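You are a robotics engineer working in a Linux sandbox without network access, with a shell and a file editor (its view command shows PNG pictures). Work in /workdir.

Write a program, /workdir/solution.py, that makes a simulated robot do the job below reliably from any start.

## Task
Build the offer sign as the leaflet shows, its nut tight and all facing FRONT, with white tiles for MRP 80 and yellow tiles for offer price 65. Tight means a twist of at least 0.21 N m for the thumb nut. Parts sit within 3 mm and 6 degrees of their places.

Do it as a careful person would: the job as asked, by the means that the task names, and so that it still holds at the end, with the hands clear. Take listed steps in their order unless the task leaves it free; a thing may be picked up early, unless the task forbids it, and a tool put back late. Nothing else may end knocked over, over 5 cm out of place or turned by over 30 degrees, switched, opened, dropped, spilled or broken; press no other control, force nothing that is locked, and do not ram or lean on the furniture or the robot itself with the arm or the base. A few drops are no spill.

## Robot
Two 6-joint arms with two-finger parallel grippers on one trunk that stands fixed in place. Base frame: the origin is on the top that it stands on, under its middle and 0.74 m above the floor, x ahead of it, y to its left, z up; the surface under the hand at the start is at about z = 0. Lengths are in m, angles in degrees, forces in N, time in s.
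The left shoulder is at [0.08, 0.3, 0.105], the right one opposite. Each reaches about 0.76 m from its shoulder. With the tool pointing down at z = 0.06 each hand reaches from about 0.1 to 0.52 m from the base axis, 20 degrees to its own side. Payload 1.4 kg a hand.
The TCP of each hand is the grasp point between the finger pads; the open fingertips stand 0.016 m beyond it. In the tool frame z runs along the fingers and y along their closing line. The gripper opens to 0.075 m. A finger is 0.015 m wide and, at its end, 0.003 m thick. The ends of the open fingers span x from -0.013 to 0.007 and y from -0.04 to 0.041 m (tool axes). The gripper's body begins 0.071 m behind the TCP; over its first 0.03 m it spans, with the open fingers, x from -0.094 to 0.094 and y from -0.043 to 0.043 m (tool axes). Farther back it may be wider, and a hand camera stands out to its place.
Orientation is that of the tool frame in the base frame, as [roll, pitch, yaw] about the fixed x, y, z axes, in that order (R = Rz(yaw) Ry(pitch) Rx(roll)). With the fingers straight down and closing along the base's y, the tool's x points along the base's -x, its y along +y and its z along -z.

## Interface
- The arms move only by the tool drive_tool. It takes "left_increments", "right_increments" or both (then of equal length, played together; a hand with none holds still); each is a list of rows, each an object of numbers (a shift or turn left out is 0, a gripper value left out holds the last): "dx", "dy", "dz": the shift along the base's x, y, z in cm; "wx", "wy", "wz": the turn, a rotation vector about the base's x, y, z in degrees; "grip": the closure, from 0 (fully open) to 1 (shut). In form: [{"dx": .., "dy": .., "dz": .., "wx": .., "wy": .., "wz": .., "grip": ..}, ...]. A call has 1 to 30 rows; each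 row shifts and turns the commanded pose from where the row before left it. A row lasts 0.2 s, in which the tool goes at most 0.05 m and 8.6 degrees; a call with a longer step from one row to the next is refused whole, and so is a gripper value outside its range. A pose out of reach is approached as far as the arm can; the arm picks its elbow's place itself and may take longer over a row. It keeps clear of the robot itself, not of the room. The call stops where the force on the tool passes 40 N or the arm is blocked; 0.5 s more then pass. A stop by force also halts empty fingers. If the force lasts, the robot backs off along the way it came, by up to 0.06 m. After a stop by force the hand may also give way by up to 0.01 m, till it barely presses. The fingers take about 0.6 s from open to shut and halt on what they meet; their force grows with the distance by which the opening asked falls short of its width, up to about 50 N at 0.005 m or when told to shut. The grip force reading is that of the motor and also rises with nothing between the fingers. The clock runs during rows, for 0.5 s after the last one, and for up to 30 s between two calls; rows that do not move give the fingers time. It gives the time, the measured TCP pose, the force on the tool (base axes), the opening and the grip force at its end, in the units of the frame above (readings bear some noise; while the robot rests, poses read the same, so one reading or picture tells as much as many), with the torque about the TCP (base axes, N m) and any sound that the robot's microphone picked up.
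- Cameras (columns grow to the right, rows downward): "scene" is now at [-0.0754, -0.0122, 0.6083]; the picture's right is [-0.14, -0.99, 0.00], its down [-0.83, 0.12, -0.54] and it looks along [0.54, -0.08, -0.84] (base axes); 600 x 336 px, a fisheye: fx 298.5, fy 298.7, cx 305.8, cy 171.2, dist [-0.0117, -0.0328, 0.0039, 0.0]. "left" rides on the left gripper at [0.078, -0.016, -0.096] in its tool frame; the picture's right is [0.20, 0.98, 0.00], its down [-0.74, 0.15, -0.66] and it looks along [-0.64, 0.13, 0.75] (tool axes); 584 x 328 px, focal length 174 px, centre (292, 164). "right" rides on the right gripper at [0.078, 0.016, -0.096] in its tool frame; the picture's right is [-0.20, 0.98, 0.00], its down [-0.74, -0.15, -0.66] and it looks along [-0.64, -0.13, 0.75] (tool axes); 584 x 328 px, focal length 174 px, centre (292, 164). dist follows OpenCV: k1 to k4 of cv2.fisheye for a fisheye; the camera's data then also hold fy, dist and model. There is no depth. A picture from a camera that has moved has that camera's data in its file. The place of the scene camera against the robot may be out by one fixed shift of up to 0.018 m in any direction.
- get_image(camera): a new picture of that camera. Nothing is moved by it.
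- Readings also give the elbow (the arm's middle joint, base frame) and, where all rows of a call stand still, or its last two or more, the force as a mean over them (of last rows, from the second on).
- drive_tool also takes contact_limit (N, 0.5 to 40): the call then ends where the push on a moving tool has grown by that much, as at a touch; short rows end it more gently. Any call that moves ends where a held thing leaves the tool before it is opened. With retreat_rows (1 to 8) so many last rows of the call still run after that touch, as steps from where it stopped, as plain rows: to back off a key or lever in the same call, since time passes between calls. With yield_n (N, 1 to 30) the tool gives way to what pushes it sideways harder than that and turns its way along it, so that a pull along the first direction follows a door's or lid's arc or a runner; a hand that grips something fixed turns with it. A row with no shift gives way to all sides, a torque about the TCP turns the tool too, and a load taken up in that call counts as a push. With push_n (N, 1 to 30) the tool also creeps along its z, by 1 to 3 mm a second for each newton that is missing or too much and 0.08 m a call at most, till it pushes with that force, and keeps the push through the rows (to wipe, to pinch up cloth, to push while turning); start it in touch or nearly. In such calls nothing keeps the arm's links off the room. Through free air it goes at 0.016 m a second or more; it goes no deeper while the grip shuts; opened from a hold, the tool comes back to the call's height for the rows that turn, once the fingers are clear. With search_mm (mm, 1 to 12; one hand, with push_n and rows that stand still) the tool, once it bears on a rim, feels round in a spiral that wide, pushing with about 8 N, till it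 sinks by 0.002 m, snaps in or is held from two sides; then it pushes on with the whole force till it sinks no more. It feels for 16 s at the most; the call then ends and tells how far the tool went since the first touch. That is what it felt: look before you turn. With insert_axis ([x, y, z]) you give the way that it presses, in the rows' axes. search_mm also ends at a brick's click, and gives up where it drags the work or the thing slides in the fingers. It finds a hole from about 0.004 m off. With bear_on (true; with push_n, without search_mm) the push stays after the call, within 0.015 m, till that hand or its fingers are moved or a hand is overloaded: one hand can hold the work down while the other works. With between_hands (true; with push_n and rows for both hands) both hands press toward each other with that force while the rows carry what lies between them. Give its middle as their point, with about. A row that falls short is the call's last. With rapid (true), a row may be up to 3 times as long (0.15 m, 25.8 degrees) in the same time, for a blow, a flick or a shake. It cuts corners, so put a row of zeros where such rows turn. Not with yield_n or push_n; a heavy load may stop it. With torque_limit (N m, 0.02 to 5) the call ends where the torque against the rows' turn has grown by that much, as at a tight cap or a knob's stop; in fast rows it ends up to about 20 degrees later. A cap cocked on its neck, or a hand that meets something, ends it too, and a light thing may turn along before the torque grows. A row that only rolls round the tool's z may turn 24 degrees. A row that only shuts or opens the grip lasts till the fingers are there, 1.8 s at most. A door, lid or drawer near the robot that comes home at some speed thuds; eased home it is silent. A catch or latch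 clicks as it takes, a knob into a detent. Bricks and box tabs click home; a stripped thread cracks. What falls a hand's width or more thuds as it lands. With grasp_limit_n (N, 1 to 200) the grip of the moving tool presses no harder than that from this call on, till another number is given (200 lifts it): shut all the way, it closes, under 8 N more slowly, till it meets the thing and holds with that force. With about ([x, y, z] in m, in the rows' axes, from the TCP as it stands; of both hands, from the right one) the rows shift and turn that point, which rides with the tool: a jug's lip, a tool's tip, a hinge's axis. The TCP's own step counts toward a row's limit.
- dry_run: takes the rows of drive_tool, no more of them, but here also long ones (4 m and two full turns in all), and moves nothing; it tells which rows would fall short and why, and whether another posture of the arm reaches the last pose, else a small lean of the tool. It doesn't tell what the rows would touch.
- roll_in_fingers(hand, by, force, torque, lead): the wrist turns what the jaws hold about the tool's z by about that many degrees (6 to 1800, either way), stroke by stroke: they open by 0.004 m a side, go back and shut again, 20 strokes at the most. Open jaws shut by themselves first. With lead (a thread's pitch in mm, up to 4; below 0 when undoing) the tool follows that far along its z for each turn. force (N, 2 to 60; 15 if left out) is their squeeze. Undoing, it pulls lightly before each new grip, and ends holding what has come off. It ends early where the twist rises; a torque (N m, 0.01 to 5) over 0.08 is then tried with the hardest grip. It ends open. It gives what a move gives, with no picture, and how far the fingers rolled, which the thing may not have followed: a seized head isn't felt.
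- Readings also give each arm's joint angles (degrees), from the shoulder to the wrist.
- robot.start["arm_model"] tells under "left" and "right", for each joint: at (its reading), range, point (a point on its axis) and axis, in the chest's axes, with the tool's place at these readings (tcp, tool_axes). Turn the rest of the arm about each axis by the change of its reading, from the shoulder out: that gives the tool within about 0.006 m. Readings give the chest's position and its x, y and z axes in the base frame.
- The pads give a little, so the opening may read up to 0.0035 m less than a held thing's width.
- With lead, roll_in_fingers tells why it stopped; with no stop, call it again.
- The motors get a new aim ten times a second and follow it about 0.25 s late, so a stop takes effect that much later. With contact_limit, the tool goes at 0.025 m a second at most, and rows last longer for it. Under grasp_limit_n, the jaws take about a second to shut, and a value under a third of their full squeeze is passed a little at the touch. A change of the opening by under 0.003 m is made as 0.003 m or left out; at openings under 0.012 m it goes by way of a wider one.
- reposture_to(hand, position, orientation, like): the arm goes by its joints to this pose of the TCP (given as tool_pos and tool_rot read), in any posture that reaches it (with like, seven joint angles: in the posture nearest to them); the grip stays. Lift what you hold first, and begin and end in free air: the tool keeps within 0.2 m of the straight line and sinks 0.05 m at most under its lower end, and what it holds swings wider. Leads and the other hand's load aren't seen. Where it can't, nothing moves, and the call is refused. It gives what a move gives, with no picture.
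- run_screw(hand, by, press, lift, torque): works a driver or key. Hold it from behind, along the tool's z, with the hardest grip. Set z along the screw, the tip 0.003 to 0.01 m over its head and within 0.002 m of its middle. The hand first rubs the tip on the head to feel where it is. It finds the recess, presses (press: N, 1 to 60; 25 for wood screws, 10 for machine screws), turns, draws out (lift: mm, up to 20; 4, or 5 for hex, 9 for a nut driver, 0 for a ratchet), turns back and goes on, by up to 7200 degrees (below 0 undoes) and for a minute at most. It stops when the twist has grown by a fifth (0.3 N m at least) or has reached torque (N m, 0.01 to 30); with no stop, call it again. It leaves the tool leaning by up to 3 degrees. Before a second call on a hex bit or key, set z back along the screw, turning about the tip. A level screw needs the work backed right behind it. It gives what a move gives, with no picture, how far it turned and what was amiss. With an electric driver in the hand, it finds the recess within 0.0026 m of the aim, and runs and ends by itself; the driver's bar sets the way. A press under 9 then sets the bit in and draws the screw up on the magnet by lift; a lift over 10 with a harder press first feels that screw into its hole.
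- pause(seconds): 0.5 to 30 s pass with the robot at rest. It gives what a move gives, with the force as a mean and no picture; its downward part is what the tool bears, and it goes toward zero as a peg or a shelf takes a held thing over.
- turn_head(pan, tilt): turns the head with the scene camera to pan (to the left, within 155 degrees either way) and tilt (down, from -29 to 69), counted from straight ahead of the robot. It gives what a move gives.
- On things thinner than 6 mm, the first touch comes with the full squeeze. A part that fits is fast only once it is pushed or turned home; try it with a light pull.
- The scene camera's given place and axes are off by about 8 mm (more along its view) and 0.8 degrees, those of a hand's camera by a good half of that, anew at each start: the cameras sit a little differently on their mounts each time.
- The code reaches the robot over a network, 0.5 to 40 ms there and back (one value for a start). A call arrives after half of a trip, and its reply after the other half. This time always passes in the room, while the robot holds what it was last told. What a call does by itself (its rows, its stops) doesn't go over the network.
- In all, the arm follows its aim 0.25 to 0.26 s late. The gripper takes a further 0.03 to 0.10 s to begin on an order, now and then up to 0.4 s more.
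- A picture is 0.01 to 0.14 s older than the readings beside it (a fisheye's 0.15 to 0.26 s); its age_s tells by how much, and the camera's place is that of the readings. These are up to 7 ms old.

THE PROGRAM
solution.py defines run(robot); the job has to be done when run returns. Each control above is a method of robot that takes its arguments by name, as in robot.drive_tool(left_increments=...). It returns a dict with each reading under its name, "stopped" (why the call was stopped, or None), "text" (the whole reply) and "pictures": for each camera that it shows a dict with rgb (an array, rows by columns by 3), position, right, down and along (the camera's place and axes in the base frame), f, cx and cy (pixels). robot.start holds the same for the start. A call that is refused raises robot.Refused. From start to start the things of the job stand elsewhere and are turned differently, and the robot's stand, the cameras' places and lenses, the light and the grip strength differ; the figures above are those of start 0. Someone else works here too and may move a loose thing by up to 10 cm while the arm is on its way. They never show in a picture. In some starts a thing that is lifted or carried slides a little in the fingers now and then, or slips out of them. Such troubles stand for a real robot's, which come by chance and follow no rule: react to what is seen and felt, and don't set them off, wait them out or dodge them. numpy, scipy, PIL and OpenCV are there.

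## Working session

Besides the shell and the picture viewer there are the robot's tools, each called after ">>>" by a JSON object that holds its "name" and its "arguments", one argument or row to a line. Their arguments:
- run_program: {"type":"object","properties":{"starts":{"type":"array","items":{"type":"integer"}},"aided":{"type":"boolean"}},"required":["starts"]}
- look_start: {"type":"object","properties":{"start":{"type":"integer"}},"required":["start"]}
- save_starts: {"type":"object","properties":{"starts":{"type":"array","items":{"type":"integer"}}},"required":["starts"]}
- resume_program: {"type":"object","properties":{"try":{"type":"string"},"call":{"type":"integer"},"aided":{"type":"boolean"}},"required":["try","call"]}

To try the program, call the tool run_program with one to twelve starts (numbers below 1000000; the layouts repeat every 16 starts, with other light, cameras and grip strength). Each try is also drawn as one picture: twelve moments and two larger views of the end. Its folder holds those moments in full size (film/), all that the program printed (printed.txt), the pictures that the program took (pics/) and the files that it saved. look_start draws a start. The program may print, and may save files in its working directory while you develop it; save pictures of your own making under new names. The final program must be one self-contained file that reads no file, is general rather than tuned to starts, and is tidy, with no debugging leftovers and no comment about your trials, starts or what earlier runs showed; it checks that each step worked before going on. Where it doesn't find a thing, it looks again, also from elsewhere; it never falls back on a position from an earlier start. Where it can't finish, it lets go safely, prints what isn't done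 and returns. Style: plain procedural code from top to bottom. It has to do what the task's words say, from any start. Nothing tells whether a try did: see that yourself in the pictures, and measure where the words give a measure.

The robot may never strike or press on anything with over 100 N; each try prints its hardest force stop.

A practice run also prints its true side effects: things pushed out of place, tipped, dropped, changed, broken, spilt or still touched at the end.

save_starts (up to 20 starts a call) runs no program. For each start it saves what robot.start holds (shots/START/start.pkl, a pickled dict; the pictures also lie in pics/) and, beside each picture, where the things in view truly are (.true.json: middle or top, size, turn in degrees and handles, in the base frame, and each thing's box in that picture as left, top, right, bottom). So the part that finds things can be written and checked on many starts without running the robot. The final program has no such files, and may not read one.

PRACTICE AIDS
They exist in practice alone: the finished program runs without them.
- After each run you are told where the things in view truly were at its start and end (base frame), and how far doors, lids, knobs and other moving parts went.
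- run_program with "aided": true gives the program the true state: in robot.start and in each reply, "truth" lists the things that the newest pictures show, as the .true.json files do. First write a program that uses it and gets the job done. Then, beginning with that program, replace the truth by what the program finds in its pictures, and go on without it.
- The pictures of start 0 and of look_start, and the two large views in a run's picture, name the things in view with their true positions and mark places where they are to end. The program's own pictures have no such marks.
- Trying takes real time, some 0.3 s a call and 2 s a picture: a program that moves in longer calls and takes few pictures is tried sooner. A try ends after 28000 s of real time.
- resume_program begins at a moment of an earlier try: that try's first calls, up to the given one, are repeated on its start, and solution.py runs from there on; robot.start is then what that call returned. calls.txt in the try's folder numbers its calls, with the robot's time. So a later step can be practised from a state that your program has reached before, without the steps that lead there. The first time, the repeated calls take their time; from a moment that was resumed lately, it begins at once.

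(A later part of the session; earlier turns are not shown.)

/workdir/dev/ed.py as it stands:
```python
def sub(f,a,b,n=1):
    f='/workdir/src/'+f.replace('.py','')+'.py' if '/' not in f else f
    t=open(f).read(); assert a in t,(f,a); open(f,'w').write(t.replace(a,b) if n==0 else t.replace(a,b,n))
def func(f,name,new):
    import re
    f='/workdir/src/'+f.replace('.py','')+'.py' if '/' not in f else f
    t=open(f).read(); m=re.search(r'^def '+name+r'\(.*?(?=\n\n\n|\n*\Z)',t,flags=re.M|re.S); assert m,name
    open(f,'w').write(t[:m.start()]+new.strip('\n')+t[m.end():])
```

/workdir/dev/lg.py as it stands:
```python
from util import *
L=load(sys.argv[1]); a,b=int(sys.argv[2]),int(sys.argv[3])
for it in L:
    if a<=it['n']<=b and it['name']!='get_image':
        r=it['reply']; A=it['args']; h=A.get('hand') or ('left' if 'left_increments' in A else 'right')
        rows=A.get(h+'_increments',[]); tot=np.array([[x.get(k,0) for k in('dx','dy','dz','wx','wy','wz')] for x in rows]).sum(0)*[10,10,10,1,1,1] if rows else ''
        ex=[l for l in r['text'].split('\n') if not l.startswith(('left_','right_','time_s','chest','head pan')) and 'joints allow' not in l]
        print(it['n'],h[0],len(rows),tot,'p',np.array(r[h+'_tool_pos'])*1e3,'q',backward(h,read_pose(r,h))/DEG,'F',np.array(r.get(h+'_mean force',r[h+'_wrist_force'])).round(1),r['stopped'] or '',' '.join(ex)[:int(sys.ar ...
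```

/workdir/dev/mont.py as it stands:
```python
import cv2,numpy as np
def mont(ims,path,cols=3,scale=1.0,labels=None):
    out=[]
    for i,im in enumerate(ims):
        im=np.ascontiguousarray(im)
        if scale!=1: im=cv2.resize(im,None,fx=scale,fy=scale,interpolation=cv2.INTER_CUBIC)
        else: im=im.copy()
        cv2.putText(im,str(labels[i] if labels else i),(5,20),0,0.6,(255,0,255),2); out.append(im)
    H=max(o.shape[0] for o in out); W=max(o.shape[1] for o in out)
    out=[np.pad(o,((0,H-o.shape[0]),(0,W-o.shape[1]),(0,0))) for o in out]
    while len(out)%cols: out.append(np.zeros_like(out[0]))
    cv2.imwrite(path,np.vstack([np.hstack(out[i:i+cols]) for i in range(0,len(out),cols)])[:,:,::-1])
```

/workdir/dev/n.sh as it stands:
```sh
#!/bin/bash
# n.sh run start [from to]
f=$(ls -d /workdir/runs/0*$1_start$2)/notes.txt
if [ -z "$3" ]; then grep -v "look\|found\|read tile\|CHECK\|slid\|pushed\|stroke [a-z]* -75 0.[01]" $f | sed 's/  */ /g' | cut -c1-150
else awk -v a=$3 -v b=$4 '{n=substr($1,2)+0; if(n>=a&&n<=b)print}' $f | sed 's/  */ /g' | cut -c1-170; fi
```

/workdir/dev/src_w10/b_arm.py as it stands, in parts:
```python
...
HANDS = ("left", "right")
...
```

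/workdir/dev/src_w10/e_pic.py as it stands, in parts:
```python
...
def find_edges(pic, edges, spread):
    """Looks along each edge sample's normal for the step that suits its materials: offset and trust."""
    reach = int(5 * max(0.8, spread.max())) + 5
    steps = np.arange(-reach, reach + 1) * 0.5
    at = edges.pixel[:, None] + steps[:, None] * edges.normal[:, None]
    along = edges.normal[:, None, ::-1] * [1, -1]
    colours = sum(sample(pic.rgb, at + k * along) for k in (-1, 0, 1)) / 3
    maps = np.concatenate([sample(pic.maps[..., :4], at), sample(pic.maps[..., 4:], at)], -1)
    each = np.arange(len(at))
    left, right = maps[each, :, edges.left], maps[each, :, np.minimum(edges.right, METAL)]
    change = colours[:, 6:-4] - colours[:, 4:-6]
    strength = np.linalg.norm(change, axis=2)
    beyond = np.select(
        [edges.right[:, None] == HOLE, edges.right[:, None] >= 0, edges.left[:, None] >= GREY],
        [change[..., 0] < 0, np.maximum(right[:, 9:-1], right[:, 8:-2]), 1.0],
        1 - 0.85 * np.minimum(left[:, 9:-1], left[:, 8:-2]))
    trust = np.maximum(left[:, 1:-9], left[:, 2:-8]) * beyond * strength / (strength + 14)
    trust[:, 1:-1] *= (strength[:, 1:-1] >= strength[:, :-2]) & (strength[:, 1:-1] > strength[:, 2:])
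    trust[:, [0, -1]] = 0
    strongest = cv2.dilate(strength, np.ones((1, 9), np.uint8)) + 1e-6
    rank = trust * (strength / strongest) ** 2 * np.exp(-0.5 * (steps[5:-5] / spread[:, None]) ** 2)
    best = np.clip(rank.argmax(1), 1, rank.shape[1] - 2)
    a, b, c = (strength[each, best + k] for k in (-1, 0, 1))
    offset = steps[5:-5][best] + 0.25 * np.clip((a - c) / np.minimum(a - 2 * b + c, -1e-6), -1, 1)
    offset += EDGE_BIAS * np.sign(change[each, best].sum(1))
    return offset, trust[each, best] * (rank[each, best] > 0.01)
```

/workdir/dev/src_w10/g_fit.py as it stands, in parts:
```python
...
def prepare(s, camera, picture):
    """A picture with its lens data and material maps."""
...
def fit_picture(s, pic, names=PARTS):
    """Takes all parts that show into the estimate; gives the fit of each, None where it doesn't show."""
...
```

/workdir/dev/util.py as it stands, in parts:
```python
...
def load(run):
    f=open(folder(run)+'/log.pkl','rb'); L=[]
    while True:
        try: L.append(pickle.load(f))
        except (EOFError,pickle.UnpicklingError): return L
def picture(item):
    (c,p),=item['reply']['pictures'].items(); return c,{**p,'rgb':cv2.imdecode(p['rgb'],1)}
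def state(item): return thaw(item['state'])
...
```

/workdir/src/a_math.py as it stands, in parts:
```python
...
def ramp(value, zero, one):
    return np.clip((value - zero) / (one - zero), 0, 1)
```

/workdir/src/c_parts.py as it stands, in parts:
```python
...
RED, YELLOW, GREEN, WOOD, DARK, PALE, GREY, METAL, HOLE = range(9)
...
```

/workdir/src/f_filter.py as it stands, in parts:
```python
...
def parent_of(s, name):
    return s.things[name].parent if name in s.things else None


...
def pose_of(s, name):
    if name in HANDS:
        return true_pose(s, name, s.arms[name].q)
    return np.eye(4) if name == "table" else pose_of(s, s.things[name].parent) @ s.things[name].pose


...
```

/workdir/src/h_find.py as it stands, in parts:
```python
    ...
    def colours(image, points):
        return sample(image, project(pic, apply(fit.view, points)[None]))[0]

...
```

```bash
cd /workdir && cat src/c_parts.py
```

```text
from b_arm import *
# ---------------------------------------------------------------- parts
# Each part stands on z = 0 of its own frame and faces -y. A row of edges holds a point, its
# tangent, the normals of the faces to its left and right, and their materials.

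RED, YELLOW, GREEN, WOOD, DARK, PALE, GREY, METAL, HOLE = range(9)
FOOT_TOP, ROD_TOP = 0.016, 0.136
COLUMN_HEIGHT, RAIL_HEIGHT, NUT_HEIGHT, TILE_HEIGHT, HEADER_HEIGHT = 0.07, 0.034, 0.016, 0.062, 0.13
SLOT_X, LEG_X = (-0.094, -0.052, 0.052, 0.094), 0.126
RACK_TOP, STAND_TOP, SLOT_FLOOR = 0.022, 0.028, 0.018
RAIL_SEAT = FOOT_TOP + COLUMN_HEIGHT
NUT_SEAT = RAIL_SEAT + RAIL_HEIGHT
THREAD_START = 0.127  # where the nut comes to rest on the rod before it is turned
LYING = shift(-COLUMN_HEIGHT / 2, 0, 0.013) @ turn(1, np.pi / 2)  # the column on its side, along x
TILES = [f"tile {k}" for k in range(6)]
PRICES = [("white", "8"), ("white", "0"), ("yellow", "6"), ("yellow", "5")]
JOBS = ["column", "rail", "nut"] + [f"{colour} {digit}" for colour, digit in PRICES] + ["header"]
# What stands in each holder: name, kind and place.
RIDERS = {"stand": [("header", "header", (0, 0, 0.006))],
          "rack": [(name, ("white", "yellow")[k // 3], (0.05 * (k % 3 - 1), 0.07 * (k // 3 - 0.5), 0.006))
                   for k, name in enumerate(TILES)]}


def line(start, end, left, right, materials, count):
    start, end = np.array(start, float), np.array(end, float)
    tangent = (end - start) / np.linalg.norm(end - start)
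    return [np.r_[start + (end - start) * t, tangent, left, right, materials]
            for t in np.linspace(0, 1, count + 2)[1:-1]]


def rectangle(x, y, width, depth):
    return np.array([[-1, -1], [1, -1], [1, 1], [-1, 1]]) * [width / 2, depth / 2] + [x, y]


def outline(corners, z, normal, materials, counts, printed=False):
    edges = []
    for k, (a, b) in enumerate(zip(corners, np.roll(corners, -1, 0))):
        side = normal if printed else np.cross(np.r_[b - a, 0] / np.linalg.norm(b - a), normal)
        edges += line(np.r_[a, z], np.r_[b, z], normal, side, materials, counts[k % 2])
    return edges


def block(x, width, depth, low, high, material, counts, top=True, bottom=True):
    corners, both = rectangle(x, 0, width, depth), (material, material)
    edges = outline(corners, high, Z, both, counts) if top else []
    edges += outline(corners[::-1], low, -Z, both, counts) if bottom else []
    for corner, left, right in zip(corners, (-X, -Y, X, Y), (-Y, X, Y, -X)):
        edges += line(np.r_[corner, low], np.r_[corner, high], left, right, both, counts[2])
    return edges


def ring(centre, radius, normal, outward, materials, count, start=0.0, sweep=2 * np.pi):
    spokes = [np.array([np.cos(a), np.sin(a), 0]) for a in start + (np.arange(count) + 0.5) / count * sweep]
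    return [np.r_[centre + radius * u, np.cross(normal, outward * u), normal, outward * u, materials] for u in spokes]


def solid(corners):
    """Convex body round the corners: inside, planes[:, :3] @ p + planes[:, 3] is negative for each plane."""
    return SimpleNamespace(corners=np.array(corners), planes=np.unique(ConvexHull(corners).equations.round(6), axis=0))


def prism(corners, low, high):
    return solid([[x, y, z] for x, y in corners for z in (low, high)])


def box(x, width, depth, low, high):
    return prism(rectangle(x, 0, width, depth), low, high)


def cylinder(radius, low, high):
    return prism(apply(turn(2, np.arange(16) * np.pi / 8), radius * X)[:, :2], low, high)


def model(edges, solids=(), rods=(), creases=True):
    """Rods are upright cylinders on the part's axis: radius, bottom, top, material, samples."""
    solids = list(solids) + [cylinder(*rod[:3]) for rod in rods]
    return SimpleNamespace(edges=np.array(edges), solids=solids, rods=rods, creases=creases)


def foot_model():
    x, y, radius, dark = 0.0614, 0.0364, 0.0182, (DARK, DARK)
    edges = outline(rectangle(0, -0.038, 0.09, 0.02), FOOT_TOP, Z, (YELLOW, DARK), (14, 6), printed=True)
    for normal, z in ((Z, 0.0155), (-Z, 0.0026)):
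        for k, corner in enumerate(((x, y), (-x, y), (-x, -y), (x, -y))):
            edges += ring(np.r_[corner, z], radius, normal, 1, dark, 4, k * np.pi / 2, np.pi / 2)
        for out, half, far, count in ((X, y, x, 10), (-X, y, x, 10), (Y, x, y, 16), (-Y, x, y, 16)):
            along, middle = np.cross(normal, out) * half, out * (far + radius) + z * Z
            edges += line(middle - along, middle + along, normal, out, dark, count)
    plate = prism(np.vstack([rectangle(0, 0, 0.134, 0.109), rectangle(0, 0, 0.159, 0.084)]), 0.003, 0.0155)
    return model(edges, [plate], [(0.004, FOOT_TOP, ROD_TOP, METAL, 16)], creases=False)


def rail_model():
    edges = block(0, 0.276, 0.028, 0, RAIL_HEIGHT, RED, (40, 5, 5))
    for x in SLOT_X:
        edges += outline(rectangle(x, 0, 0.0376, 0.0136)[::-1], RAIL_HEIGHT, Z, (RED, HOLE), (6, 3))
    for x in (-LEG_X, LEG_X):
        edges += outline(rectangle(x, 0, 0.0136, 0.0136)[::-1], RAIL_HEIGHT, Z, (RED, HOLE), (3, 3))
    edges += ring(RAIL_HEIGHT * Z, 0.0047, Z, -1, (RED, HOLE), 10)
    return model(edges, [box(0, 0.276, 0.028, 0, RAIL_HEIGHT)])


def header_model():
    low, stripe = 0.0708, 0.0765
    edges = block(0, 0.264, 0.008, stripe, HEADER_HEIGHT, GREEN, (40, 2, 9), bottom=False)
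    for side in (-1, 1):
        face, along = side * 0.004 * Y, side * X
        edges += line(face - 0.13 * along + stripe * Z, face + 0.13 * along + stripe * Z,
                      side * Y, side * Y, (YELLOW, GREEN), 30)
        edges += line(face + 0.118 * along + low * Z, face - 0.118 * along + low * Z,
                      side * Y, -Z, (YELLOW, GREEN), 30)
        edges += block(side * LEG_X, 0.012, 0.012, 0.0008, low, GREEN, (3, 3, 14), top=False)
    legs = [box(side * LEG_X, 0.012, 0.012, 0, low) for side in (-1, 1)]
    return model(edges, [box(0, 0.264, 0.008, low, HEADER_HEIGHT)] + legs)


def column_model():
    top = COLUMN_HEIGHT * Z
    edges = ring(top, 0.013, Z, 1, (GREY, METAL), 24) + ring(top, 0.0045, Z, -1, (GREY, HOLE), 14)
    edges += ring(0 * Z, 0.013, -Z, 1, (METAL, METAL), 20)
    return model(edges, rods=[(0.013, 0, COLUMN_HEIGHT, METAL, 14)])


def nut_model():
    top = NUT_HEIGHT * Z
    edges = ring(top, 0.0157, Z, 1, (DARK, DARK), 24) + ring(top, 0.0041, Z, -1, (DARK, HOLE), 10)
    edges += ring(0.004 * Z, 0.0157, -Z, 1, (DARK, DARK), 24)
    return model(edges, rods=[(0.0157, 0.004, NUT_HEIGHT, DARK, 3)])


def block_model(width, depth, height, material, counts, chamfer=0.0):
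    return model(block(0, width, depth, chamfer, height, material, counts), [box(0, width, depth, 0, height)])


MODELS = {
    "foot": foot_model(), "rail": rail_model(), "header": header_model(),
    "column": column_model(), "nut": nut_model(),
    "white": block_model(0.036, 0.012, TILE_HEIGHT, PALE, (12, 8, 16), 0.003),
    "yellow": block_model(0.036, 0.012, TILE_HEIGHT, YELLOW, (12, 8, 16), 0.003),
    "rack": block_model(0.165, 0.115, RACK_TOP, WOOD, (20, 14, 4)),
    "stand": block_model(0.3, 0.04, STAND_TOP, WOOD, (30, 6, 4)),
}



def filled_rack():
    tiles = [(MODELS[kind], place) for _, kind, place in RIDERS["rack"]]
    return model(np.vstack([MODELS["rack"].edges] + [tile.edges + np.r_[place, np.zeros(11)] for tile, place in tiles]),
                 MODELS["rack"].solids + [solid(tile.solids[0].corners + place) for tile, place in tiles])


def filled_stand():
    """The header may lean either way, so it only counts for what it may hide."""
    legs = [box(side * LEG_X, 0.016, 0.02, STAND_TOP, 0.08) for side in (-1, 1)]
    return model(MODELS["stand"].edges, MODELS["stand"].solids + legs + [box(0, 0.27, 0.024, 0.072, 0.14)])


AS_FOUND = {**MODELS, "rack": filled_rack(), "stand": filled_stand()}
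```

```bash
cd /workdir/dev && cp -r ../src src_w11 && cat > t24.py <<'EOF'
from util import *
import util,collections
util.note=lambda *a:None
# shares of dark parts in hand pictures
out=collections.defaultdict(list); low=[]
for run in sys.argv[1].split(','):
    L=[i for i in load(run) if i['state']]
    for it in L:
        (c,_),=it['reply']['pictures'].items()
        if c=='scene': continue
        s=state(it); s.seen=False
        if c+' camera' not in s.things or 'nut' not in s.things or parent_of(s,'nut')=='foot' and 'header' in s.things and it['n']%4: continue
        if np.linalg.norm((pose_of(s,'nut')-pose_of(s,c))[:3,3])>0.12: continue
        c,p=picture(it)
        pic=prepare(s,c,p); fits=fit_picture(s,pic)
        for n in('nut','foot'):
            f=fits.get(n)
            if f is not None:
                par=parent_of(s,n); key=n,'own' if par==c else 'held' if par in HANDS else par; out[key].append(f.share)
                if key==('nut','table') and f.share<.6: low.append(f'{run}:{it["n"]}={f.share:.2f}')
for k in sorted(out): v=np.array(out[k]); print(k,len(v),'med %.2f p10 %.2f <.45: %.2f'%(np.median(v),np.percentile(v,10),(v<.45).mean()))
print(' '.join(low))
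EOF
R=34/50,34/51,34/10,34/65,34/66,34/67,34/68,34/69,34/70,34/71,34/72,34/73
time python t24.py $R
python - <<'EOF'
from ed import *
sub('e_pic','''    beyond = np.select(
''','''    light = colours.max(-1) + 5
    shadow = ramp(light[:, 9:-1] / light[:, 1:-9], 1.9, 2.7) * (edges.left[:, None] == DARK)  # dark, yet much lighter
    beyond = np.select(
''')
sub('e_pic','''        1 - 0.85 * np.minimum(left[:, 9:-1], left[:, 8:-2]))''','''        np.maximum(1 - 0.85 * np.minimum(left[:, 9:-1], left[:, 8:-2]), shadow))''')
EOF
python t24.py $R
```

```text
('foot', 'table') 223 med 0.96 p10 0.67 <.45: 0.01
('nut', 'foot') 54 med 0.78 p10 0.36 <.45: 0.13
('nut', 'own') 53 med 0.85 p10 0.56 <.45: 0.00
('nut', 'table') 91 med 0.79 p10 0.27 <.45: 0.27
34/51:143=0.45 34/51:145=0.27 34/51:156=0.44 34/51:158=0.45 34/51:169=0.44 34/51:171=0.42 34/51:181=0.46 34/10:185=0.50 34/69:157=0.32 34/69:159=0.32 34/69:385=0.53 34/69:388=0.21 34/69:390=0.27 34/69:398=0.40 34/69:400=0.43 34/69:408=0.50 34/69:411=0.28 34/69:413=0.21 34/69:421=0.50 34/69:424=0.21 34/69:426=0.15 34/69:434=0.35 34/69:436=0.39 34/69:444=0.38 34/69:446=0.37 34/69:454=0.48 34/69:457=0.21 34/69:459=0.22 34/69:467=0.36 34/69:469=0.54 34/69:472=0.26 34/69:474=0.20
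('foot', 'table') 223 med 0.99 p10 0.85 <.45: 0.00
('nut', 'foot') 54 med 0.78 p10 0.36 <.45: 0.13
('nut', 'own') 53 med 0.86 p10 0.60 <.45: 0.00
('nut', 'table') 91 med 1.00 p10 0.75 <.45: 0.00

real	2m59.198s
user	3m52.566s
sys	0m5.971s
```

```bash
cd /workdir/dev && ./n.sh 34 71 | grep -n -B6 -A4 SETBACK | cut -c1-200; ./n.sh 34 72 | sed -n 1,40p | cut -c1-200
```

```text
15-#165 222s site 1 [186.6 47.8 0. 0. 0. -22.7] 0.918 3.32 []
16-#165 233s PUSH left [-55. -72.1 20. 0. 0. -60. ] [ 0.6 9.4 -0. 0. 0. -7.7]
17-#186 248s foot foot err [-8.3 0. 0. 0.2] [-0.6 -1.5 0. 0. -0. 1.9]
18-#189 254s site 0 [173.7 35. 0. 0. 0. -20.8] 0 2.81 []
19-#189 259s PICK rail right 1 [ 0. 0. 22.5 0. -28. 0. ]
20-#194 265s moved rail [51.1 9.1 -0.2 -0.1 -0.1 -0.6]
21:#194 265s SETBACK something has been moved 
22-#201 273s rail front 1 0 0
23-#201 274s PICK rail left 0.409 [ 0. 0. 22.5 0. 7. 0. ]
24-#216 284s lifted left F=[-0.6 0. -5. ] T=[-0.01, -0.12, -0.07] w=27.9
25:#220 301s SETBACK the left arm stopped: stopped in row 7 (left hand): the arm was blocked (upper arm on something outside); the commanded pose is now 
26-#232 318s set down rail err [-8.7 1.3 -0. 0.1]
27-#235 323s PICK column left 1 [ 0. 0. 58. -13.7 -33.2 -43.6]
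28-#248 331s lifted left F=[-0.2 -0.2 -5. ] T=[-0.11, -0.02, 0.04] w=24.8
29-#265 351s lined column [ 0.5 -0.1 -1. 0.7 0.8 0.1] err [-7.9 0.6 0.9 0. ]
--
93-#734 837s dip right [-0.2 0. -0.2 -0.2 -0. 0.1] F=[-1. -2.6 2. ] T=[-0.1, -0.15, -0.02] w=11.1
94-#735 838s NOT IN tile 2 [-12.04]
95-#738 841s lined tile 2 [-0.4 -0.1 -0. -0.3 0. 0.1] err [-9.3 0.3 4.1 0.2]
96-#740 842s lined tile 2 [-0.4 -0.2 -0.4 -0.3 0. 0.1] err [-9.3 0.3 3.7 0.3]
97-#741 843s dip right [-0.7 -0.6 0.1 -0.2 0.1 0.1] F=[-0.6 -3.8 1. ] T=[-0.06, -0.14, 0.04] w=11.1
98-#742 844s NOT IN tile 2 [-11.97]
99:#743 845s SETBACK the tile 2 doesn't go in 
100-#757 856s lined tile 2 [-0.3 -0. -1.7 -0.6 -0.1 -0.2] err [-8.2 -0.7 0.4 -0.1]
101-#761 859s lined tile 2 [-0.4 -0.1 -1.1 -0.4 -0.1 -0.2] err [-8.3 -0.7 0. -0.1]
102-#762 860s dip right [-0.4 -0. -2.9 -0.7 -0. -0.2] F=[-0.4 -3.4 -0.1] T=[0.0, 0.0, 0.03] w=11.1
103-#764 862s lower right -11.8 [ -0.1 0.4 -13.3 -0.4 0.1 -0.2] F=[3.6 7.2 2.8] T=[-0.06, 0.13, -0.05] w=11.1
#37 65s rail front 1 0 0
#39 78s site 969 [185.1 -49. 0. 0. 0. -29.1] 1.31 5.67 []
#39 91s site 522 [ 164.1 -103.4 0. -0. -0. -120.9] 2.2 4.18 []
#39 96s PUSH left [ 41.7 71.4 20. 0. 0. -30. ] [-16.4 -45. 0. -0. -0. -40. ]
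#64 119s foot foot err [-8.5 4.2 0.1 0.4] [ 3.8 -0.9 0. -0. -0. 7.8]
#67 124s PUSH right [-41.7 -71.4 20. 0. 0. 150. ] [ 16.4 45. -0. 0. 0. -40. ]
#85 137s foot foot err [-9.4 3.7 0.1 0.5] [ 15.3 -43.2 0. -0. 0. 38.1]
#88 141s PUSH left [-47.7 -70.7 20. 0. 0. -15. ] [ 16.4 45. 0. 0. 0. -40. ]
#118 160s foot foot err [-11.9 3. 0. -0. ] [-3.3 10.2 0. 0. 0. -3.4]
#121 167s PUSH right [ 55. 72.1 20. 0. 0. 120. ] [-16.4 -45. 0. -0. 0. -40. ]
#145 185s foot foot err [-11.5 3.4 0. -0.2] [ 3.5 -0.9 0. -0. 0. 1.8]
#148 190s site 31 [ 186.5 -92.5 0. -0. -0. -112.2] 0.639 2.6 []
#148 194s SLIDE right [ 0. 0. 82. 0. 0. 165.] [ 186.5 -92.5 0. 0. -0. -112.2]
#176 216s foot foot err [-11. 3.2 0. -62.2] [ 1.5 2.3 -0. -0. 0. 0. ]
#179 221s moved foot [ 0.2 0.2 0.6 0. 0. 62.2]
#179 221s SETBACK the foot stays short of its place 
#182 236s site 130 [208.4 -41.4 0. 0. 0. -50. ] 0.666 4.51 []
#182 239s site 69 [190.8 36.2 0. 0. 0. -50. ] 1.26 3.55 ['column']
#182 251s PICK column left 1 [ 0. 0. 58. 0. 0. -45.]
#192 262s lifted left F=[ 0.5 -0. -4.5] T=[-0.1, 0.02, -0.02] w=23.4
#201 269s set down column err [-11.4 3.4 0. -0. ]
#205 274s SLIDE right [ 0. 0. 82. 0. 0. 90.] [190.8 36.2 0. -0. -0. -50.1]
#228 291s foot foot err [-11.8 2.7 0. 0.3] [ 1.2 2.2 -0. -0. 0. 8.4]
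#231 299s site 0 [193.2 36.6 0. -0. -0. -41.6] 0 7.24 []
#231 300s site 21 [172.4 61.6 0. 0. 0. -41.6] 0.465 3.83 []
#231 313s SLIDE left [ 0. 0. 82. 0. 0. -45.] [172.4 61.6 0. -0. -0. -41.6]
#253 328s foot foot err [-12.3 2.7 0. 0.2] [ 0.5 7.4 0. 0. -0. 15.9]
#256 332s PUSH left [60.2 69.1 20. 0. 0. 0. ] [ -2.7 -19.1 -0. 0. -0. -15.9]
#277 346s foot foot err [-12.1 1.8 0. 0.1] [ 1.9 0.6 0. -0. -0. 1.6]
#280 351s site 0 [168.9 49.7 0. -0. -0. -40. ] 0 4.7 []
#280 355s site 24 [149.6 80. 0. 0. 0. -40. ] 0.523 3.55 []
#280 358s SLIDE left [ 0. 0. 82. 0. 0. -45.] [149.6 80. 0. -0. -0. -40. ]
#302 375s foot foot err [-12.4 1.7 0. 0.2] [ 0.1 6.2 -0. -0. 0. 17.1]
#305 379s PUSH left [-47.7 -70.7 20. 0. 0. -15. ] [ 3.1 20.6 0. 0. 0. -17.1]
#331 396s foot foot err [-13. 1.5 -0. 0.3] [-1. 0.7 -0. -0. 0. 2.2]
#334 401s site 2 [149.6 80. 0. 0. 0. -37.7] 0.498 4.41 []
#334 407s SLIDE left [ 0. 0. 82. 0. 0. -60.] [149.6 80. -0. -0. -0. -37.7]
#354 422s foot foot err [-12.3 2.9 0. -0.1] [-0.3 -2.8 0. 0. 0. 11.7]
#357 427s site 1 [149.6 80. 0. 0. 0. -37.7] 0.951 4.88 []
#357 430s site 322 [177.8 -45.1 0. 0. 0. -80. ] 1.53 3.57 []
```

```bash
cd /workdir && cat src/j_plan.py src/i_move.py
```

```text
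from i_move import *
# ---------------------------------------------------------------- room to move

AMPLE = 0.04  # a clearance beyond this counts for nothing more
ARM_BERTH = 0.025  # extra room that one arm leaves the other
PARKED = {hand: np.array([30 * SIDE[hand], -10, 80, 65, 0, 0]) * DEG for hand in HANDS}


def skin(solids, spacing):
    """Points spread over the surfaces of the solids."""
    points = []
    for body in solids:
        for a, b, c in body.corners[ConvexHull(body.corners).simplices]:
            count = int(3 * max(np.linalg.norm(b - a), np.linalg.norm(c - a), np.linalg.norm(c - b)) / spacing) + 1
            u, v = np.tril_indices(count + 1)
            points.append(a + np.outer(count - u, b - a) / count + np.outer(v, c - a) / count)
    corners = [body.corners for body in solids]
    points, kept = np.vstack(corners + points), []
    while len(points):
        kept.append(points[0])
        points = points[np.linalg.norm(points - points[0], axis=1) > 0.75 * spacing]
    return np.array(kept)


FINGER_SKIN = np.vstack([FINGER_TIP, skin(FINGERS[1].solids, 0.012)])
HAND_SKINS = {hand: skin([BODY] + CAMERA_SOLIDS[hand], 0.016) for hand in HANDS}
LINK_SKINS = [skin(solids, spacing) for solids, spacing in zip(LINK_SOLIDS, (0.05, 0.045, 0.028, 0.03))]
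LINK_SKINS[0] = LINK_SKINS[0][LINK_SKINS[0][:, 2] > 0.05]  # the shoulder itself can't give way
PART_SKINS = {kind: skin(part.solids, 0.014) for kind, part in MODELS.items()}


def skin_of(s, name):
    return apply(pose_of(s, name), PART_SKINS[s.things[name].kind])


def clearance(s, bodies, points, table=True):
    """Distance of each point from the bodies, the clutter and, unless it is left out, the table top."""
    flat = points.reshape(-1, 3)
    room = np.minimum(flat[:, 2], AMPLE) if table else np.full(len(flat), AMPLE)
    if s.clutter is not None:
        cells = (flat - np.r_[GRID[0, 0], 0]) / (2 * CELL)
        room = np.minimum(room, ndimage.map_coordinates(s.clutter, cells.T, order=1, mode="nearest"))
    x, y, z = np.ascontiguousarray(flat.T)
    for name, pose, solids in bodies:
        corners, berth = apply(pose, np.vstack([body.corners for body in solids])), ARM_BERTH * name.startswith(HANDS)
        low, high = corners.min(0) - AMPLE - berth, corners.max(0) + AMPLE + berth
        near = np.flatnonzero((z < high[2]) & (z > low[2]) & (y < high[1]) & (y > low[1]) & (x < high[0]) & (x > low[0]))
        if len(near):
            room[near] = np.minimum(room[near], -depth_in(solids, apply(inverse(pose), flat[near])) - berth)
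    return room.reshape(points.shape[:-1])


def obstacles(s, hands, without=()):
    """All bodies but these hands' own, what they hold, and the parts named."""
    skipped = list(without) + [name for hand in hands for name in riders_of(s, hand)]
    return [body for body in all_bodies(s) if not body[0].startswith(tuple(hands)) and body[0] not in skipped]


def arm_room(s, hand, q, width, bodies, load=None, leeway=0.0):
    """Least clearance of the arm and its load at each row of motor angles; the fingertips' counts for `leeway` more."""
    arm = s.arms[hand]
    poses = base_error(hand, arm.errors) @ np.array(links(hand, np.nan_to_num(q + joint_errors(hand, arm, q))))
    finger = FINGER_SKIN + [0, width / 2, 0]
    points = np.vstack([finger, finger * [1, -1, 1], HAND_SKINS[hand]])
    grip = apply(poses[4], points)
    room = (clearance(s, bodies, grip) + leeway * ramp(points[:, 2], -0.015, 0.005)).min(-1)
    limbs = np.concatenate([apply(pose, link) for pose, link in zip(poses, LINK_SKINS)], -2)
    room = np.minimum(room, clearance(s, [body for body in bodies if body[0] not in ("base", "unknown")], limbs).min(-1))
    if load is not None:
        load = apply(poses[4], load)
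        room = np.minimum(room, clearance(s, bodies, load).min(-1))
        grip = np.concatenate([grip, load], -2)
    own = -depth_in(LINK_SOLIDS[0], apply(inverse(poses[0]), grip)).max(-1) + 0.005
    outward = apply(turn(2, -np.nan_to_num(q[..., 0])) @ inverse(BASE[hand]) @ poses[3], np.zeros(3))[..., 0]
    return np.where((joint_room(q) < -0.2 * DEG) | (outward < 0.05), -1, np.minimum(room, own))


def load_of(s, hand):
    """Points on all that the hand carries, in the tool's frame, or None."""
    points = [apply(relative(s, name, hand)[0], PART_SKINS[s.things[name].kind]) for name in riders_of(s, hand)]
    return np.vstack(points) if points else None


def within_reach(s, hand, poses, pivot=np.zeros(3)):
    """Motor angles for tool poses; where the wrist can't bend far enough, the tool leans about the pivot instead."""
    q = motor_angles(s, hand, poses)
    for _ in range(4):
        excess = np.nan_to_num(np.maximum(q[..., 3] - JOINT_HIGH[3] + 0.1 * DEG, 0))
        centre = shift(*np.moveaxis(apply(poses, pivot), -1, 0)) @ turn(2, np.nan_to_num(q[..., 0]))
        poses = centre @ turn(1, -0.7 * excess) @ inverse(centre) @ poses
        q = motor_angles(s, hand, poses)
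    return q


def leg_is_clear(s, hand, a, b, trip):
    """Whether the straight way between two sets of angles is clear; near the trip's ends less room will do."""
    q = np.linspace(a, b, int(np.abs(b - a).max() / (2.5 * DEG)) + 2)
    needed = np.min([0.7 * room + 0.03 * trip.berth * np.abs(q - end).max(1) / DEG for end, room in trip.ends], 0)
    needed = np.minimum(needed, trip.berth)
    return all((arm_room(s, hand, q[k::3], s.arms[hand].width, trip.bodies, trip.load) > needed[k::3]).all()
               for k in range(min(3, len(q))))


def waypoints(s, hand, start, goal, trip):
    """Clear postures to pass through: first those straight above the ends, then random ones along the way."""
    above = within_reach(s, hand, raised(true_pose(s, hand, start), np.array([0.04, 0.09])))
    above = np.vstack([above, within_reach(s, hand, raised(true_pose(s, hand, goal), np.array([0.04, 0.09])))])
    mix, size = s.random.uniform(-0.1, 1.1, (400, 1)).clip(0, 1), s.random.uniform(0.1, 1.5, (400, 1))
    vias = start + mix * (goal - start) + size * s.random.normal([0, -25, -25, 0, 0, 0], [8, 8, 12, 14, 8, 15], (400, 6)) * DEG
    vias = np.clip(vias, JOINT_LOW + 2 * DEG, JOINT_HIGH - 2 * DEG)
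    vias = vias[np.argsort(np.linalg.norm(vias - start, axis=1) + np.linalg.norm(vias - goal, axis=1))]
    vias = vias[arm_room(s, hand, vias, s.arms[hand].width, trip.bodies, trip.load) > trip.berth + 0.002]
    return list(above[joint_room(above) > -0.2 * DEG]) + list(vias[::max(1, len(vias) // 50)])


def route(s, hand, goal, trip):
    """Motor angles that lead to the goal within the trip's berth, by way of up to two postures; None if there are none."""
    start, outs, ins = s.arms[hand].q, [], []
    if leg_is_clear(s, hand, start, goal, trip):
        return [goal]
    for via in waypoints(s, hand, start, goal, trip):
        leaves, arrives = (leg_is_clear(s, hand, end, via, trip) for end in (start, goal))
        if leaves and arrives:
            return [via, via, goal]
        pairs = [(via, other) for other in ins[:2] + ins[2:][-2:]] * leaves
        pairs += [(other, via) for other in outs[:2] + outs[2:][-2:]] * arrives
        for first, second in pairs:
            if leg_is_clear(s, hand, first, second, trip):
                return [first, first, second, second, goal]
        outs, ins = outs + [via] * leaves, ins + [via] * arrives
    return None


def try_travel(s, hand, goal, pace=1.0):
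    """Goes to the motor angles by the widest way, the slower the narrower it is; tells whether there is one."""
    ends, trip = np.array([s.arms[hand].q, goal]), SimpleNamespace(bodies=obstacles(s, [hand]), load=load_of(s, hand))
    rooms = arm_room(s, hand, ends, s.arms[hand].width, trip.bodies, trip.load)
    trip.ends = list(zip(ends, np.minimum(rooms, rooms / 0.7) - 0.001))
    for trip.berth in (0.02, 0.014, 0.011, 0.009, 0.007) if rooms[1] > -0.005 else ():
        path = route(s, hand, goal, trip)
        if path is not None:
            follow_freely(s, hand, path, pace=np.clip(min(trip.berth, rooms[1]) / 0.02, 0.4, pace))
            return True
    return False


def travel(s, hand, goal, pace=1.0):
    if not try_travel(s, hand, goal, pace):
        raise Setback(f"the {hand} arm finds no clear way")


def line_to(s, hand, goal, pivot=np.zeros(3), **options):
    """Takes the tool along a straight line to the goal."""
    start = pose_of(s, hand)
    twist = to_twist(inverse(start) @ goal)
    count = int(max(np.linalg.norm(twist[:3]) / 0.008, np.linalg.norm(twist[3:]) / (4 * DEG))) + 1
    poses = np.array([start @ from_twist(twist * k / count) for k in range(1, count + 1)])
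    follow(s, hand, within_reach(s, hand, poses, pivot), **options)


def park(s, *hands):
    for hand in hands:
        if np.abs(s.arms[hand].q - PARKED[hand]).max() > 4 * DEG:
            travel(s, hand, PARKED[hand])


def viewpoints(s, hand, spots, weigh, keep_clear=()):
    """Worth and motor angles of postures in which the hand's camera sees the spots; `weigh` rates the lines of sight."""
    def angles(low, high):
        return s.random.uniform(low, high, 14000) * DEG

    arm, mount, middle = s.arms[hand], s.things[hand + " camera"].pose, spots.mean(0)
    azimuth = np.arctan2(*(middle - BASE[hand][:3, 3])[1::-1])
    eyes = (turn(2, azimuth + angles(-60, 60)) @ turn(1, angles(-75, 25)) @ turn(0, angles(-40, 40))
            @ turn(2, angles(-110, 110)) @ DOWN @ mount)
    sight = (eyes @ turn(0, angles(-5, 28)) @ turn(1, angles(-45, 45)))[:, :3, 2]
    distance = s.random.uniform(0.11, 0.4, len(eyes))
    eyes[:, :3, 3] = middle - distance[:, None] * sight
    q, seen = motor_angles(s, hand, eyes @ inverse(mount)), apply(inverse(eyes), spots)
    worth = weigh(sight) * (joint_room(q) > 4 * DEG) * (np.abs(q[:, 4]) < 42 * DEG) / (distance + 0.08)
    q, eyes, seen, worth = (values[worth > 0] for values in (q, eyes, seen, worth))
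    shows = (np.abs(seen[..., 0]) < 1.4 * seen[..., 2]) & (np.abs(seen[..., 1]) < 0.85 * seen[..., 2])
    for pose, solids in [(np.eye(4), [BODY])] + [(finger_offset(s, hand, side), FINGERS[side].solids) for side in FINGERS]:
        shows &= ~hides(solids, (inverse(pose) @ mount)[:3, 3], apply(inverse(pose) @ mount, seen), 3 * MM)
    bodies, views = obstacles(s, [hand]), []
    for _, pose, solids in bodies:
        if depth_in(solids, apply(inverse(pose), middle)) > -0.25:
            shows &= ~hides(solids, (inverse(pose) @ eyes)[:, None, :3, 3], apply(inverse(pose), spots), -1 * MM)
    worth *= shows.mean(1) ** 2 / (1 + 0.06 * np.linalg.norm(q - arm.q, axis=1))
    ranked = np.argsort(-worth)[:(worth > 0).sum()]
    while len(ranked) and len(views) < 6:
        batch, ranked = ranked[:100], ranked[100:]
        clear = batch[arm_room(s, hand, q[batch], arm.width, bodies + list(keep_clear)) > 0.028]
        views += [(worth[k], hand, q[k]) for k in clear]
    return views


def go_to_view(s, hands, spots, weigh, keep_clear=()):
    """Brings the camera of one of the hands to where it sees the spots best; gives that hand, or None."""
    views = [view for hand in hands for view in viewpoints(s, hand, spots, weigh, keep_clear)]
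    return next((hand for _, hand, goal in sorted(views, key=lambda view: -view[0])[:5] if try_travel(s, hand, goal)), None)
from h_find import *
# ---------------------------------------------------------------- driving the arms
# The joints stick till the command leads them by STICTION, so each command is given that lead.

ROW_SHIFT, ROW_TURN = 0.04, 7.5 * DEG


def take_reading(s, reading):
    s.reading = reading
    for hand, arm in s.arms.items():
        q = backward(hand, read_pose(reading, hand))
        if np.abs(q - arm.q).max() > 0.08 * DEG:
            allow_for_move(s, hand, np.abs(q - arm.q).max())
            arm.slack = np.clip(arm.slack + (q - arm.q) / (0.2 * DEG), -1, 1)
        arm.q, arm.width = q, reading[hand + "_width"]


def rows_through(hand, aims, pace=1.0):
    """Rows for drive_tool that lead through the joint angles, each within a row's limits."""
    rows = []
    for a, b in zip(aims, aims[1:]):
        poses = forward(hand, np.linspace(a, b, 9))
        far = np.linalg.norm(np.diff(poses[:, :3, 3], axis=0), axis=1).max() / ROW_SHIFT
        turned = Rotation.from_matrix(poses[1:, :3, :3] @ inverse(poses[:-1, :3, :3])).magnitude().max() / ROW_TURN
        poses = forward(hand, np.linspace(a, b, int(8 * max(far, turned, np.abs(b - a).max() / 8 / ROW_TURN) / pace) + 2))
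        shifts = 100 * np.diff(poses[:, :3, 3], axis=0)
        turns = Rotation.from_matrix(poses[1:, :3, :3] @ inverse(poses[:-1, :3, :3])).as_rotvec(degrees=True)
        rows += [dict(zip(("dx", "dy", "dz", "wx", "wy", "wz"), row)) for row in np.c_[shifts, turns].tolist()]
    return rows


def drive(s, hand, aims, pace=1.0, rest=1, retries=2, **options):
    """Commands the joint angles one after the other. Where the wrist meets its end, it goes on from there."""
    arm, load = s.arms[hand], held_by(s, hand)
    aims = np.array([arm.aim] + [np.clip(aim, JOINT_LOW - 0.5 * DEG, JOINT_HIGH + 0.5 * DEG) for aim in aims])
    rows = rows_through(hand, aims, pace) + [{} for _ in range(rest)]
    for first in range(0, len(rows), 30):
        take_reading(s, s.robot.drive_tool(**{hand + "_increments": rows[first:first + 30]}, **options))
        trouble = s.reading["stopped"] or ("out of reach" in s.reading["text"] and "out of reach")
        if s.reading["stopped"]:
            for each in s.arms.values():
                each.aim = each.q.copy()
        elif trouble:
            arm.aim = arm.q + arm.sticks.mean(0)
        if load and arm.width < 0.003:
            forget(s, load)
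            raise Setback(f"the {load} slipped out")
        if "joint 4 at its end" in s.reading["text"] and arm.q[3] > 0 and retries and not s.reading["stopped"]:
            arm.aim[3] = JOINT_HIGH[3] + 1.5 * DEG
            gaps = np.linalg.norm(aims - arm.q, axis=1)
            leg = np.argmin(gaps[:-1] + gaps[1:] - np.linalg.norm(np.diff(aims, axis=0), axis=1))
            return drive(s, hand, aims[leg + 1:], pace, rest, retries - 1, **options)
        if trouble:
            raise Setback(f"the {hand} arm stopped: {trouble}")
    arm.aim = aims[-1]


def set_opening(s, hand, opening, **options):
    take_reading(s, s.robot.drive_tool(**{hand + "_increments": [{"grip": float(1 - opening / OPEN)}]}, **options))


def relax(s, hand):
    """Takes the command back to where the arm is, so that it no longer presses on anything."""
    arm = s.arms[hand]
    drive(s, hand, [arm.q + arm.sticks.mean(0)], pace=0.3)


def with_lead(arm, path):
    """Commands that bring the sticking joints along the path."""
    if np.isnan(path).any():
        raise Setback("a pose is out of reach")
    aims, at, lead = [], arm.q, arm.aim - arm.q
    for q in path:
        moves = np.abs(q - at) > 0.1 * DEG
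        lead = np.where(moves, np.where(q > at, arm.sticks[1], arm.sticks[0]), lead)
        at = np.where(moves, q, at)
        aims.append(at + lead)
    return aims


def adjust_sticks(arm, change):
    """Corrects the leads that the joints need either way, as far as their friction can account for."""
    low, high = arm.sticks + change
    middle = np.clip((low + high) / 2, -1.3 * STICTION, 1.3 * STICTION)
    arm.sticks = middle + np.outer((-1, 1), np.clip((high - low) / 2, 0.5 * STICTION, 1.4 * STICTION))


JOINT_SETS = np.array(list(np.ndindex(*[2] * 6)), bool)[1:]


def settle(s, hand, goal, point, tolerance, tries=10):
    """Brings a frame that rides on the tool to the goal, within a tolerance for each of its six freedoms.

    No joint can be set finer than about a tenth of a degree, so each try moves as few of them as it can.
    """
    arm, extra = s.arms[hand], np.zeros(6)
    for attempt in range(tries + 1):
        error = to_twist(inverse(pose_of(s, hand) @ point) @ goal) / tolerance
        if np.abs(error).max() < 1 or attempt == tries:
            return np.abs(error).max()
        slope = adjoint(inverse(point)) @ joint_twists(hand, arm.q) / tolerance[:, None]
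        options = []
        for joints in JOINT_SETS:
            part, step = slope[:, joints], np.zeros(6)
            step[joints] = np.linalg.solve(part.T @ part + np.eye(joints.sum()) / (4 * DEG) ** 2, part.T @ error)
            step = np.clip(arm.q + step, JOINT_LOW, JOINT_HIGH + 0.3 * DEG) - arm.q
            scatter = (slope ** 2) @ (joints * (0.12 * DEG) ** 2)
            options.append((((error - slope @ step) ** 2 + scatter).sum() + 0.02 * joints.sum(), step))
        step = min(options, key=lambda option: option[0])[1]
        before, way = arm.q, (step > 0).astype(int)
        lead = np.where(step != 0, arm.sticks[way, range(6)] + extra * (extra * step > 0), arm.sticks.mean(0))
        drive(s, hand, [arm.q + step + lead], rest=2)
        moved = (arm.q - before) * np.sign(step) > 0.13 * DEG
        surprise = moved * np.clip(arm.aim - arm.q - arm.sticks[way, range(6)], -0.6 * DEG, 0.6 * DEG)
        adjust_sticks(arm, surprise * np.where(np.arange(2)[:, None] == way, 0.55, 0.15))
        extra = np.where(moved, 0, extra * (extra * step > 0) + 0.12 * DEG * np.sign(step))


def follow(s, hand, path, **options):
    drive(s, hand, with_lead(s.arms[hand], path), **options)


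def pin_command(s, hand):
    """Stops and long runs of rows leave it unsure where the command lies; a move on the spot sets it anew."""
    aim = np.clip(s.arms[hand].q, JOINT_LOW, JOINT_HIGH)
    pose = forward(hand, aim)
    angles = Rotation.from_matrix(pose[:3, :3]).as_euler("xyz", degrees=True)
    with suppress(s.robot.Refused):
        take_reading(s, s.robot.reposture_to(hand=hand, position=pose[:3, 3].tolist(), orientation=angles.tolist(),
                                             like=s.reading[hand + "_joint angles"]))
        s.arms[hand].aim = aim


def follow_freely(s, hand, path, **options):
    """A move through free air; where the joints come to rest also tells what lead they need."""
    arm = s.arms[hand]
    pin_command(s, hand)
    last = path[-1] - ([arm.q] + list(path))[-2]
    follow(s, hand, path, rest=2, **options)
    surprise = (np.abs(last) > DEG) * (arm.aim - arm.q - arm.sticks[1 * (last > 0), range(6)])
    adjust_sticks(arm, 0.5 * np.clip(surprise, -DEG, DEG))
```

```bash
cd /workdir/dev && ./n.sh 34 71 212 233 | cut -c1-260; python lg.py 34/71 216 222 700; ls ../runs/034_start71; grep -n "" ../runs/034_start71/calls.txt | sed -n 215,224p | cut -c1-200; ./n.sh 34 72 148 183 | cut -c1-200
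```

```text
#216 284s lifted left F=[-0.6 0. -5. ] T=[-0.01, -0.12, -0.07] w=27.9
#220 301s SETBACK the left arm stopped: stopped in row 7 (left hand): the arm was blocked (upper arm on something outside); the commanded pose is now the measured one 
#223 306s look scene rack:0.97 stan:0.79 foot:1.00 rail:0.92 nut:1.00 colu:1.00
#226 313s look left foot:0.78 rail:1.00 stan:1.00 head:1.00 nut:0.77 colu:1.00
#232 318s look left foot:0.70 rail:0.97 stan:1.00 head:0.92 nut:0.84 colu:1.00
#232 318s set down rail err [-8.7 1.3 -0. 0.1]
216 l 7 [ 2.01 -0.79 39.22 -0.62 -1.59  0.  ] p [423.5  87.7  40.7] q [ -21.53   27.12   92.35   56.96    8.49 -114.77] F [-0.6  0.  -5. ]  
217 l 0  p [423.4  87.5  40.2] q [ -21.6    27.2    92.32   56.96    8.4  -114.73] F [-0.3 -0.6 -1.4]  
218 l 30 [-17.9  142.23 463.82   1.58 -69.47  -2.02] p [415.7 230.4 492.5] q [  0.72   1.92  40.    72.64  10.73 -85.03] F [-0.2 -2.4 -5.8]  
219 l 30 [ 127.01   14.46 -293.36   45.04   33.05  -22.88] p [531.4 246.  217.4] q [ -0.04  36.81  37.19  78.76  10.23 -33.82] F [-8.6  0.2 -5.4]  
220 l 14 [ -52.53  -32.69 -173.05    6.84   31.5    -5.48] p [522.1 232.9 176.7] q [ -2.62  42.01  35.78  83.42   7.52 -33.67] F [-2.1  1.4  2.1] stopped in row 7 (left hand): the arm was blocked (upper arm on something outside); the commanded pose is now the measured one the left upper arm leant on something, up to 83 N hardest press of base, trunk or arm so far: 81 N stops so far: 1 stopped in row 7 (left hand): the arm was blocked (upper arm on something outside); the commanded pose is now the measured one
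221 l 0  p [519.2 233.6 173.6] q [ -2.55  41.66  37.04  83.37   7.49 -33.69] F [-9.7  0.2 -6.3]  the left upper arm leant on something, up to 42 N hardest press of base, trunk or arm so far: 81 N stops so far: 1
222 l 13 [-184.37  232.18  129.6    30.12  -21.24   10.35] p [337.5 460.7 300.3] q [30.28 -9.48 79.73 66.15  0.35 -0.16] F [3.4 1.1 4.2]  the left upper arm leant on something, up to 36 N hardest press of base, trunk or arm so far: 81 N stops so far: 1
calls.txt
ck_ail0.pkl
ck_ail1.pkl
ck_der0.pkl
ck_e00.pkl
ck_e20.pkl
ck_e21.pkl
ck_e22.pkl
ck_e23.pkl
ck_e24.pkl
ck_e25.pkl
ck_e30.pkl
ck_e40.pkl
ck_nut0.pkl
ck_step0.pkl
ck_step1.pkl
ck_step2.pkl
ck_step3.pkl
ck_step4.pkl
ck_step5.pkl
ck_step6.pkl
ck_step7.pkl
ck_umn0.pkl
film
film.png
log.pkl
notes.txt
pics
printed.txt
solution.py
215:215 349.3 s drive_tool
216:216 351.2 s drive_tool
217:217 352.8 s reposture_to
218:218 359.4 s drive_tool
219:219 366.1 s drive_tool
220:220 368.0 s drive_tool
221:221 368.8 s reposture_to
222:222 372.0 s drive_tool
223:223 372.0 s get_image
224:224 373.6 s reposture_to
#148 188s look scene rack:0.97 stan:0.97 foot:0.99 rail:0.98 nut:1.00 colu:1.00
#148 190s site 31 [ 186.5 -92.5 0. -0. -0. -112.2] 0.639 2.6 []
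#148 194s SLIDE right [ 0. 0. 82. 0. 0. 165.] [ 186.5 -92.5 0. 0. -0. -112.2]
#152 198s look right foot:1.00 rail:1.00 rack:1.00 stan:0.85 head:0.80 nut:1.00 colu:1.00 t3:0.96
#154 200s look right foot:0.99 rail:1.00 rack:1.00 stan:0.88 head:0.60 nut:1.00 colu:1.00 t3:0.78
#164 206s slid right F=[ 9.3 12.3 -6.7] T=[-0.23, 0.16, 0.06] w=7.7 1 [-21.5 6.1 1.5 0.8 3.3 0. ] [-6.88 -8.8 0. ]
#165 207s slid right F=[ 6.9 10.9 -8.8] T=[-0.09, -0.26, 0.05] w=7.7 2 [-17.1 2.2 1.8 1. 4.7 -0.1] [-11.12 -16.33 0. ]
#166 208s slid right F=[ 3.9 10.3 -8. ] T=[-0.05, -0.43, 0.12] w=7.7 3 [-1. -4.3 2.8 -0.1 3.3 0.3] [ -9.32 -17.63 0. ]
#167 209s slid right F=[ 2.7 11.4 -7.1] T=[-0.34, -0.03, 0.05] w=7.7 4 [ 4.6 -4.1 3.2 -0.3 2.3 0.4] [ -6.56 -16.25 0. ]
#168 210s slid right F=[ 3.2 10.8 -8.6] T=[-0.12, -0.25, 0.14] w=7.7 5 [-0. 1.3 2.5 0.3 2.6 0.7] [ -7.18 -16.02 0. ]
#169 211s slid right F=[ 5.6 6.1 -12. ] T=[0.12, -0.06, 0.05] w=7.7 -1 [2.3 2.6 2.5 0.5 2.4 0.2] [ -7.94 -14.48 0. ]
#170 211s slid right F=[ 5.2 7. -7.5] T=[-0.13, 0.03, 0.09] w=7.7 -1 [2.3 2.1 2.3 0.4 2.4 0.1] [ -8.49 -13.04 0. ]
#176 216s look right foot:0.10! rail:0.99 rack:1.00 stan:0.97 head:0.31! nut:1.00 colu:0.97 t0:1.00 t1:0.98 t2:0.93 t3:0.96 t4:0.93 t5:0.96
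#176 216s foot foot err [-11. 3.2 0. -62.2] [ 1.5 2.3 -0. -0. 0. 0. ]
#179 221s moved foot [ 0.2 0.2 0.6 0. 0. 62.2]
#179 221s look scene rack:0.97 stan:0.97 foot:0.99 rail:0.98 nut:1.00 colu:1.00
#179 221s SETBACK the foot stays short of its place 
#181 223s look scene rack:0.97 stan:0.95 foot:0.99 rail:0.97 nut:1.00 colu:1.00
#182 226s look scene rack:0.97 stan:0.97 foot:0.99 rail:0.98 nut:1.00 colu:1.00
#182 236s site 130 [208.4 -41.4 0. 0. 0. -50. ] 0.666 4.51 []
#182 239s site 69 [190.8 36.2 0. 0. 0. -50. ] 1.26 3.55 ['column']
#182 251s PICK column left 1 [ 0. 0. 58. 0. 0. -45.]
```

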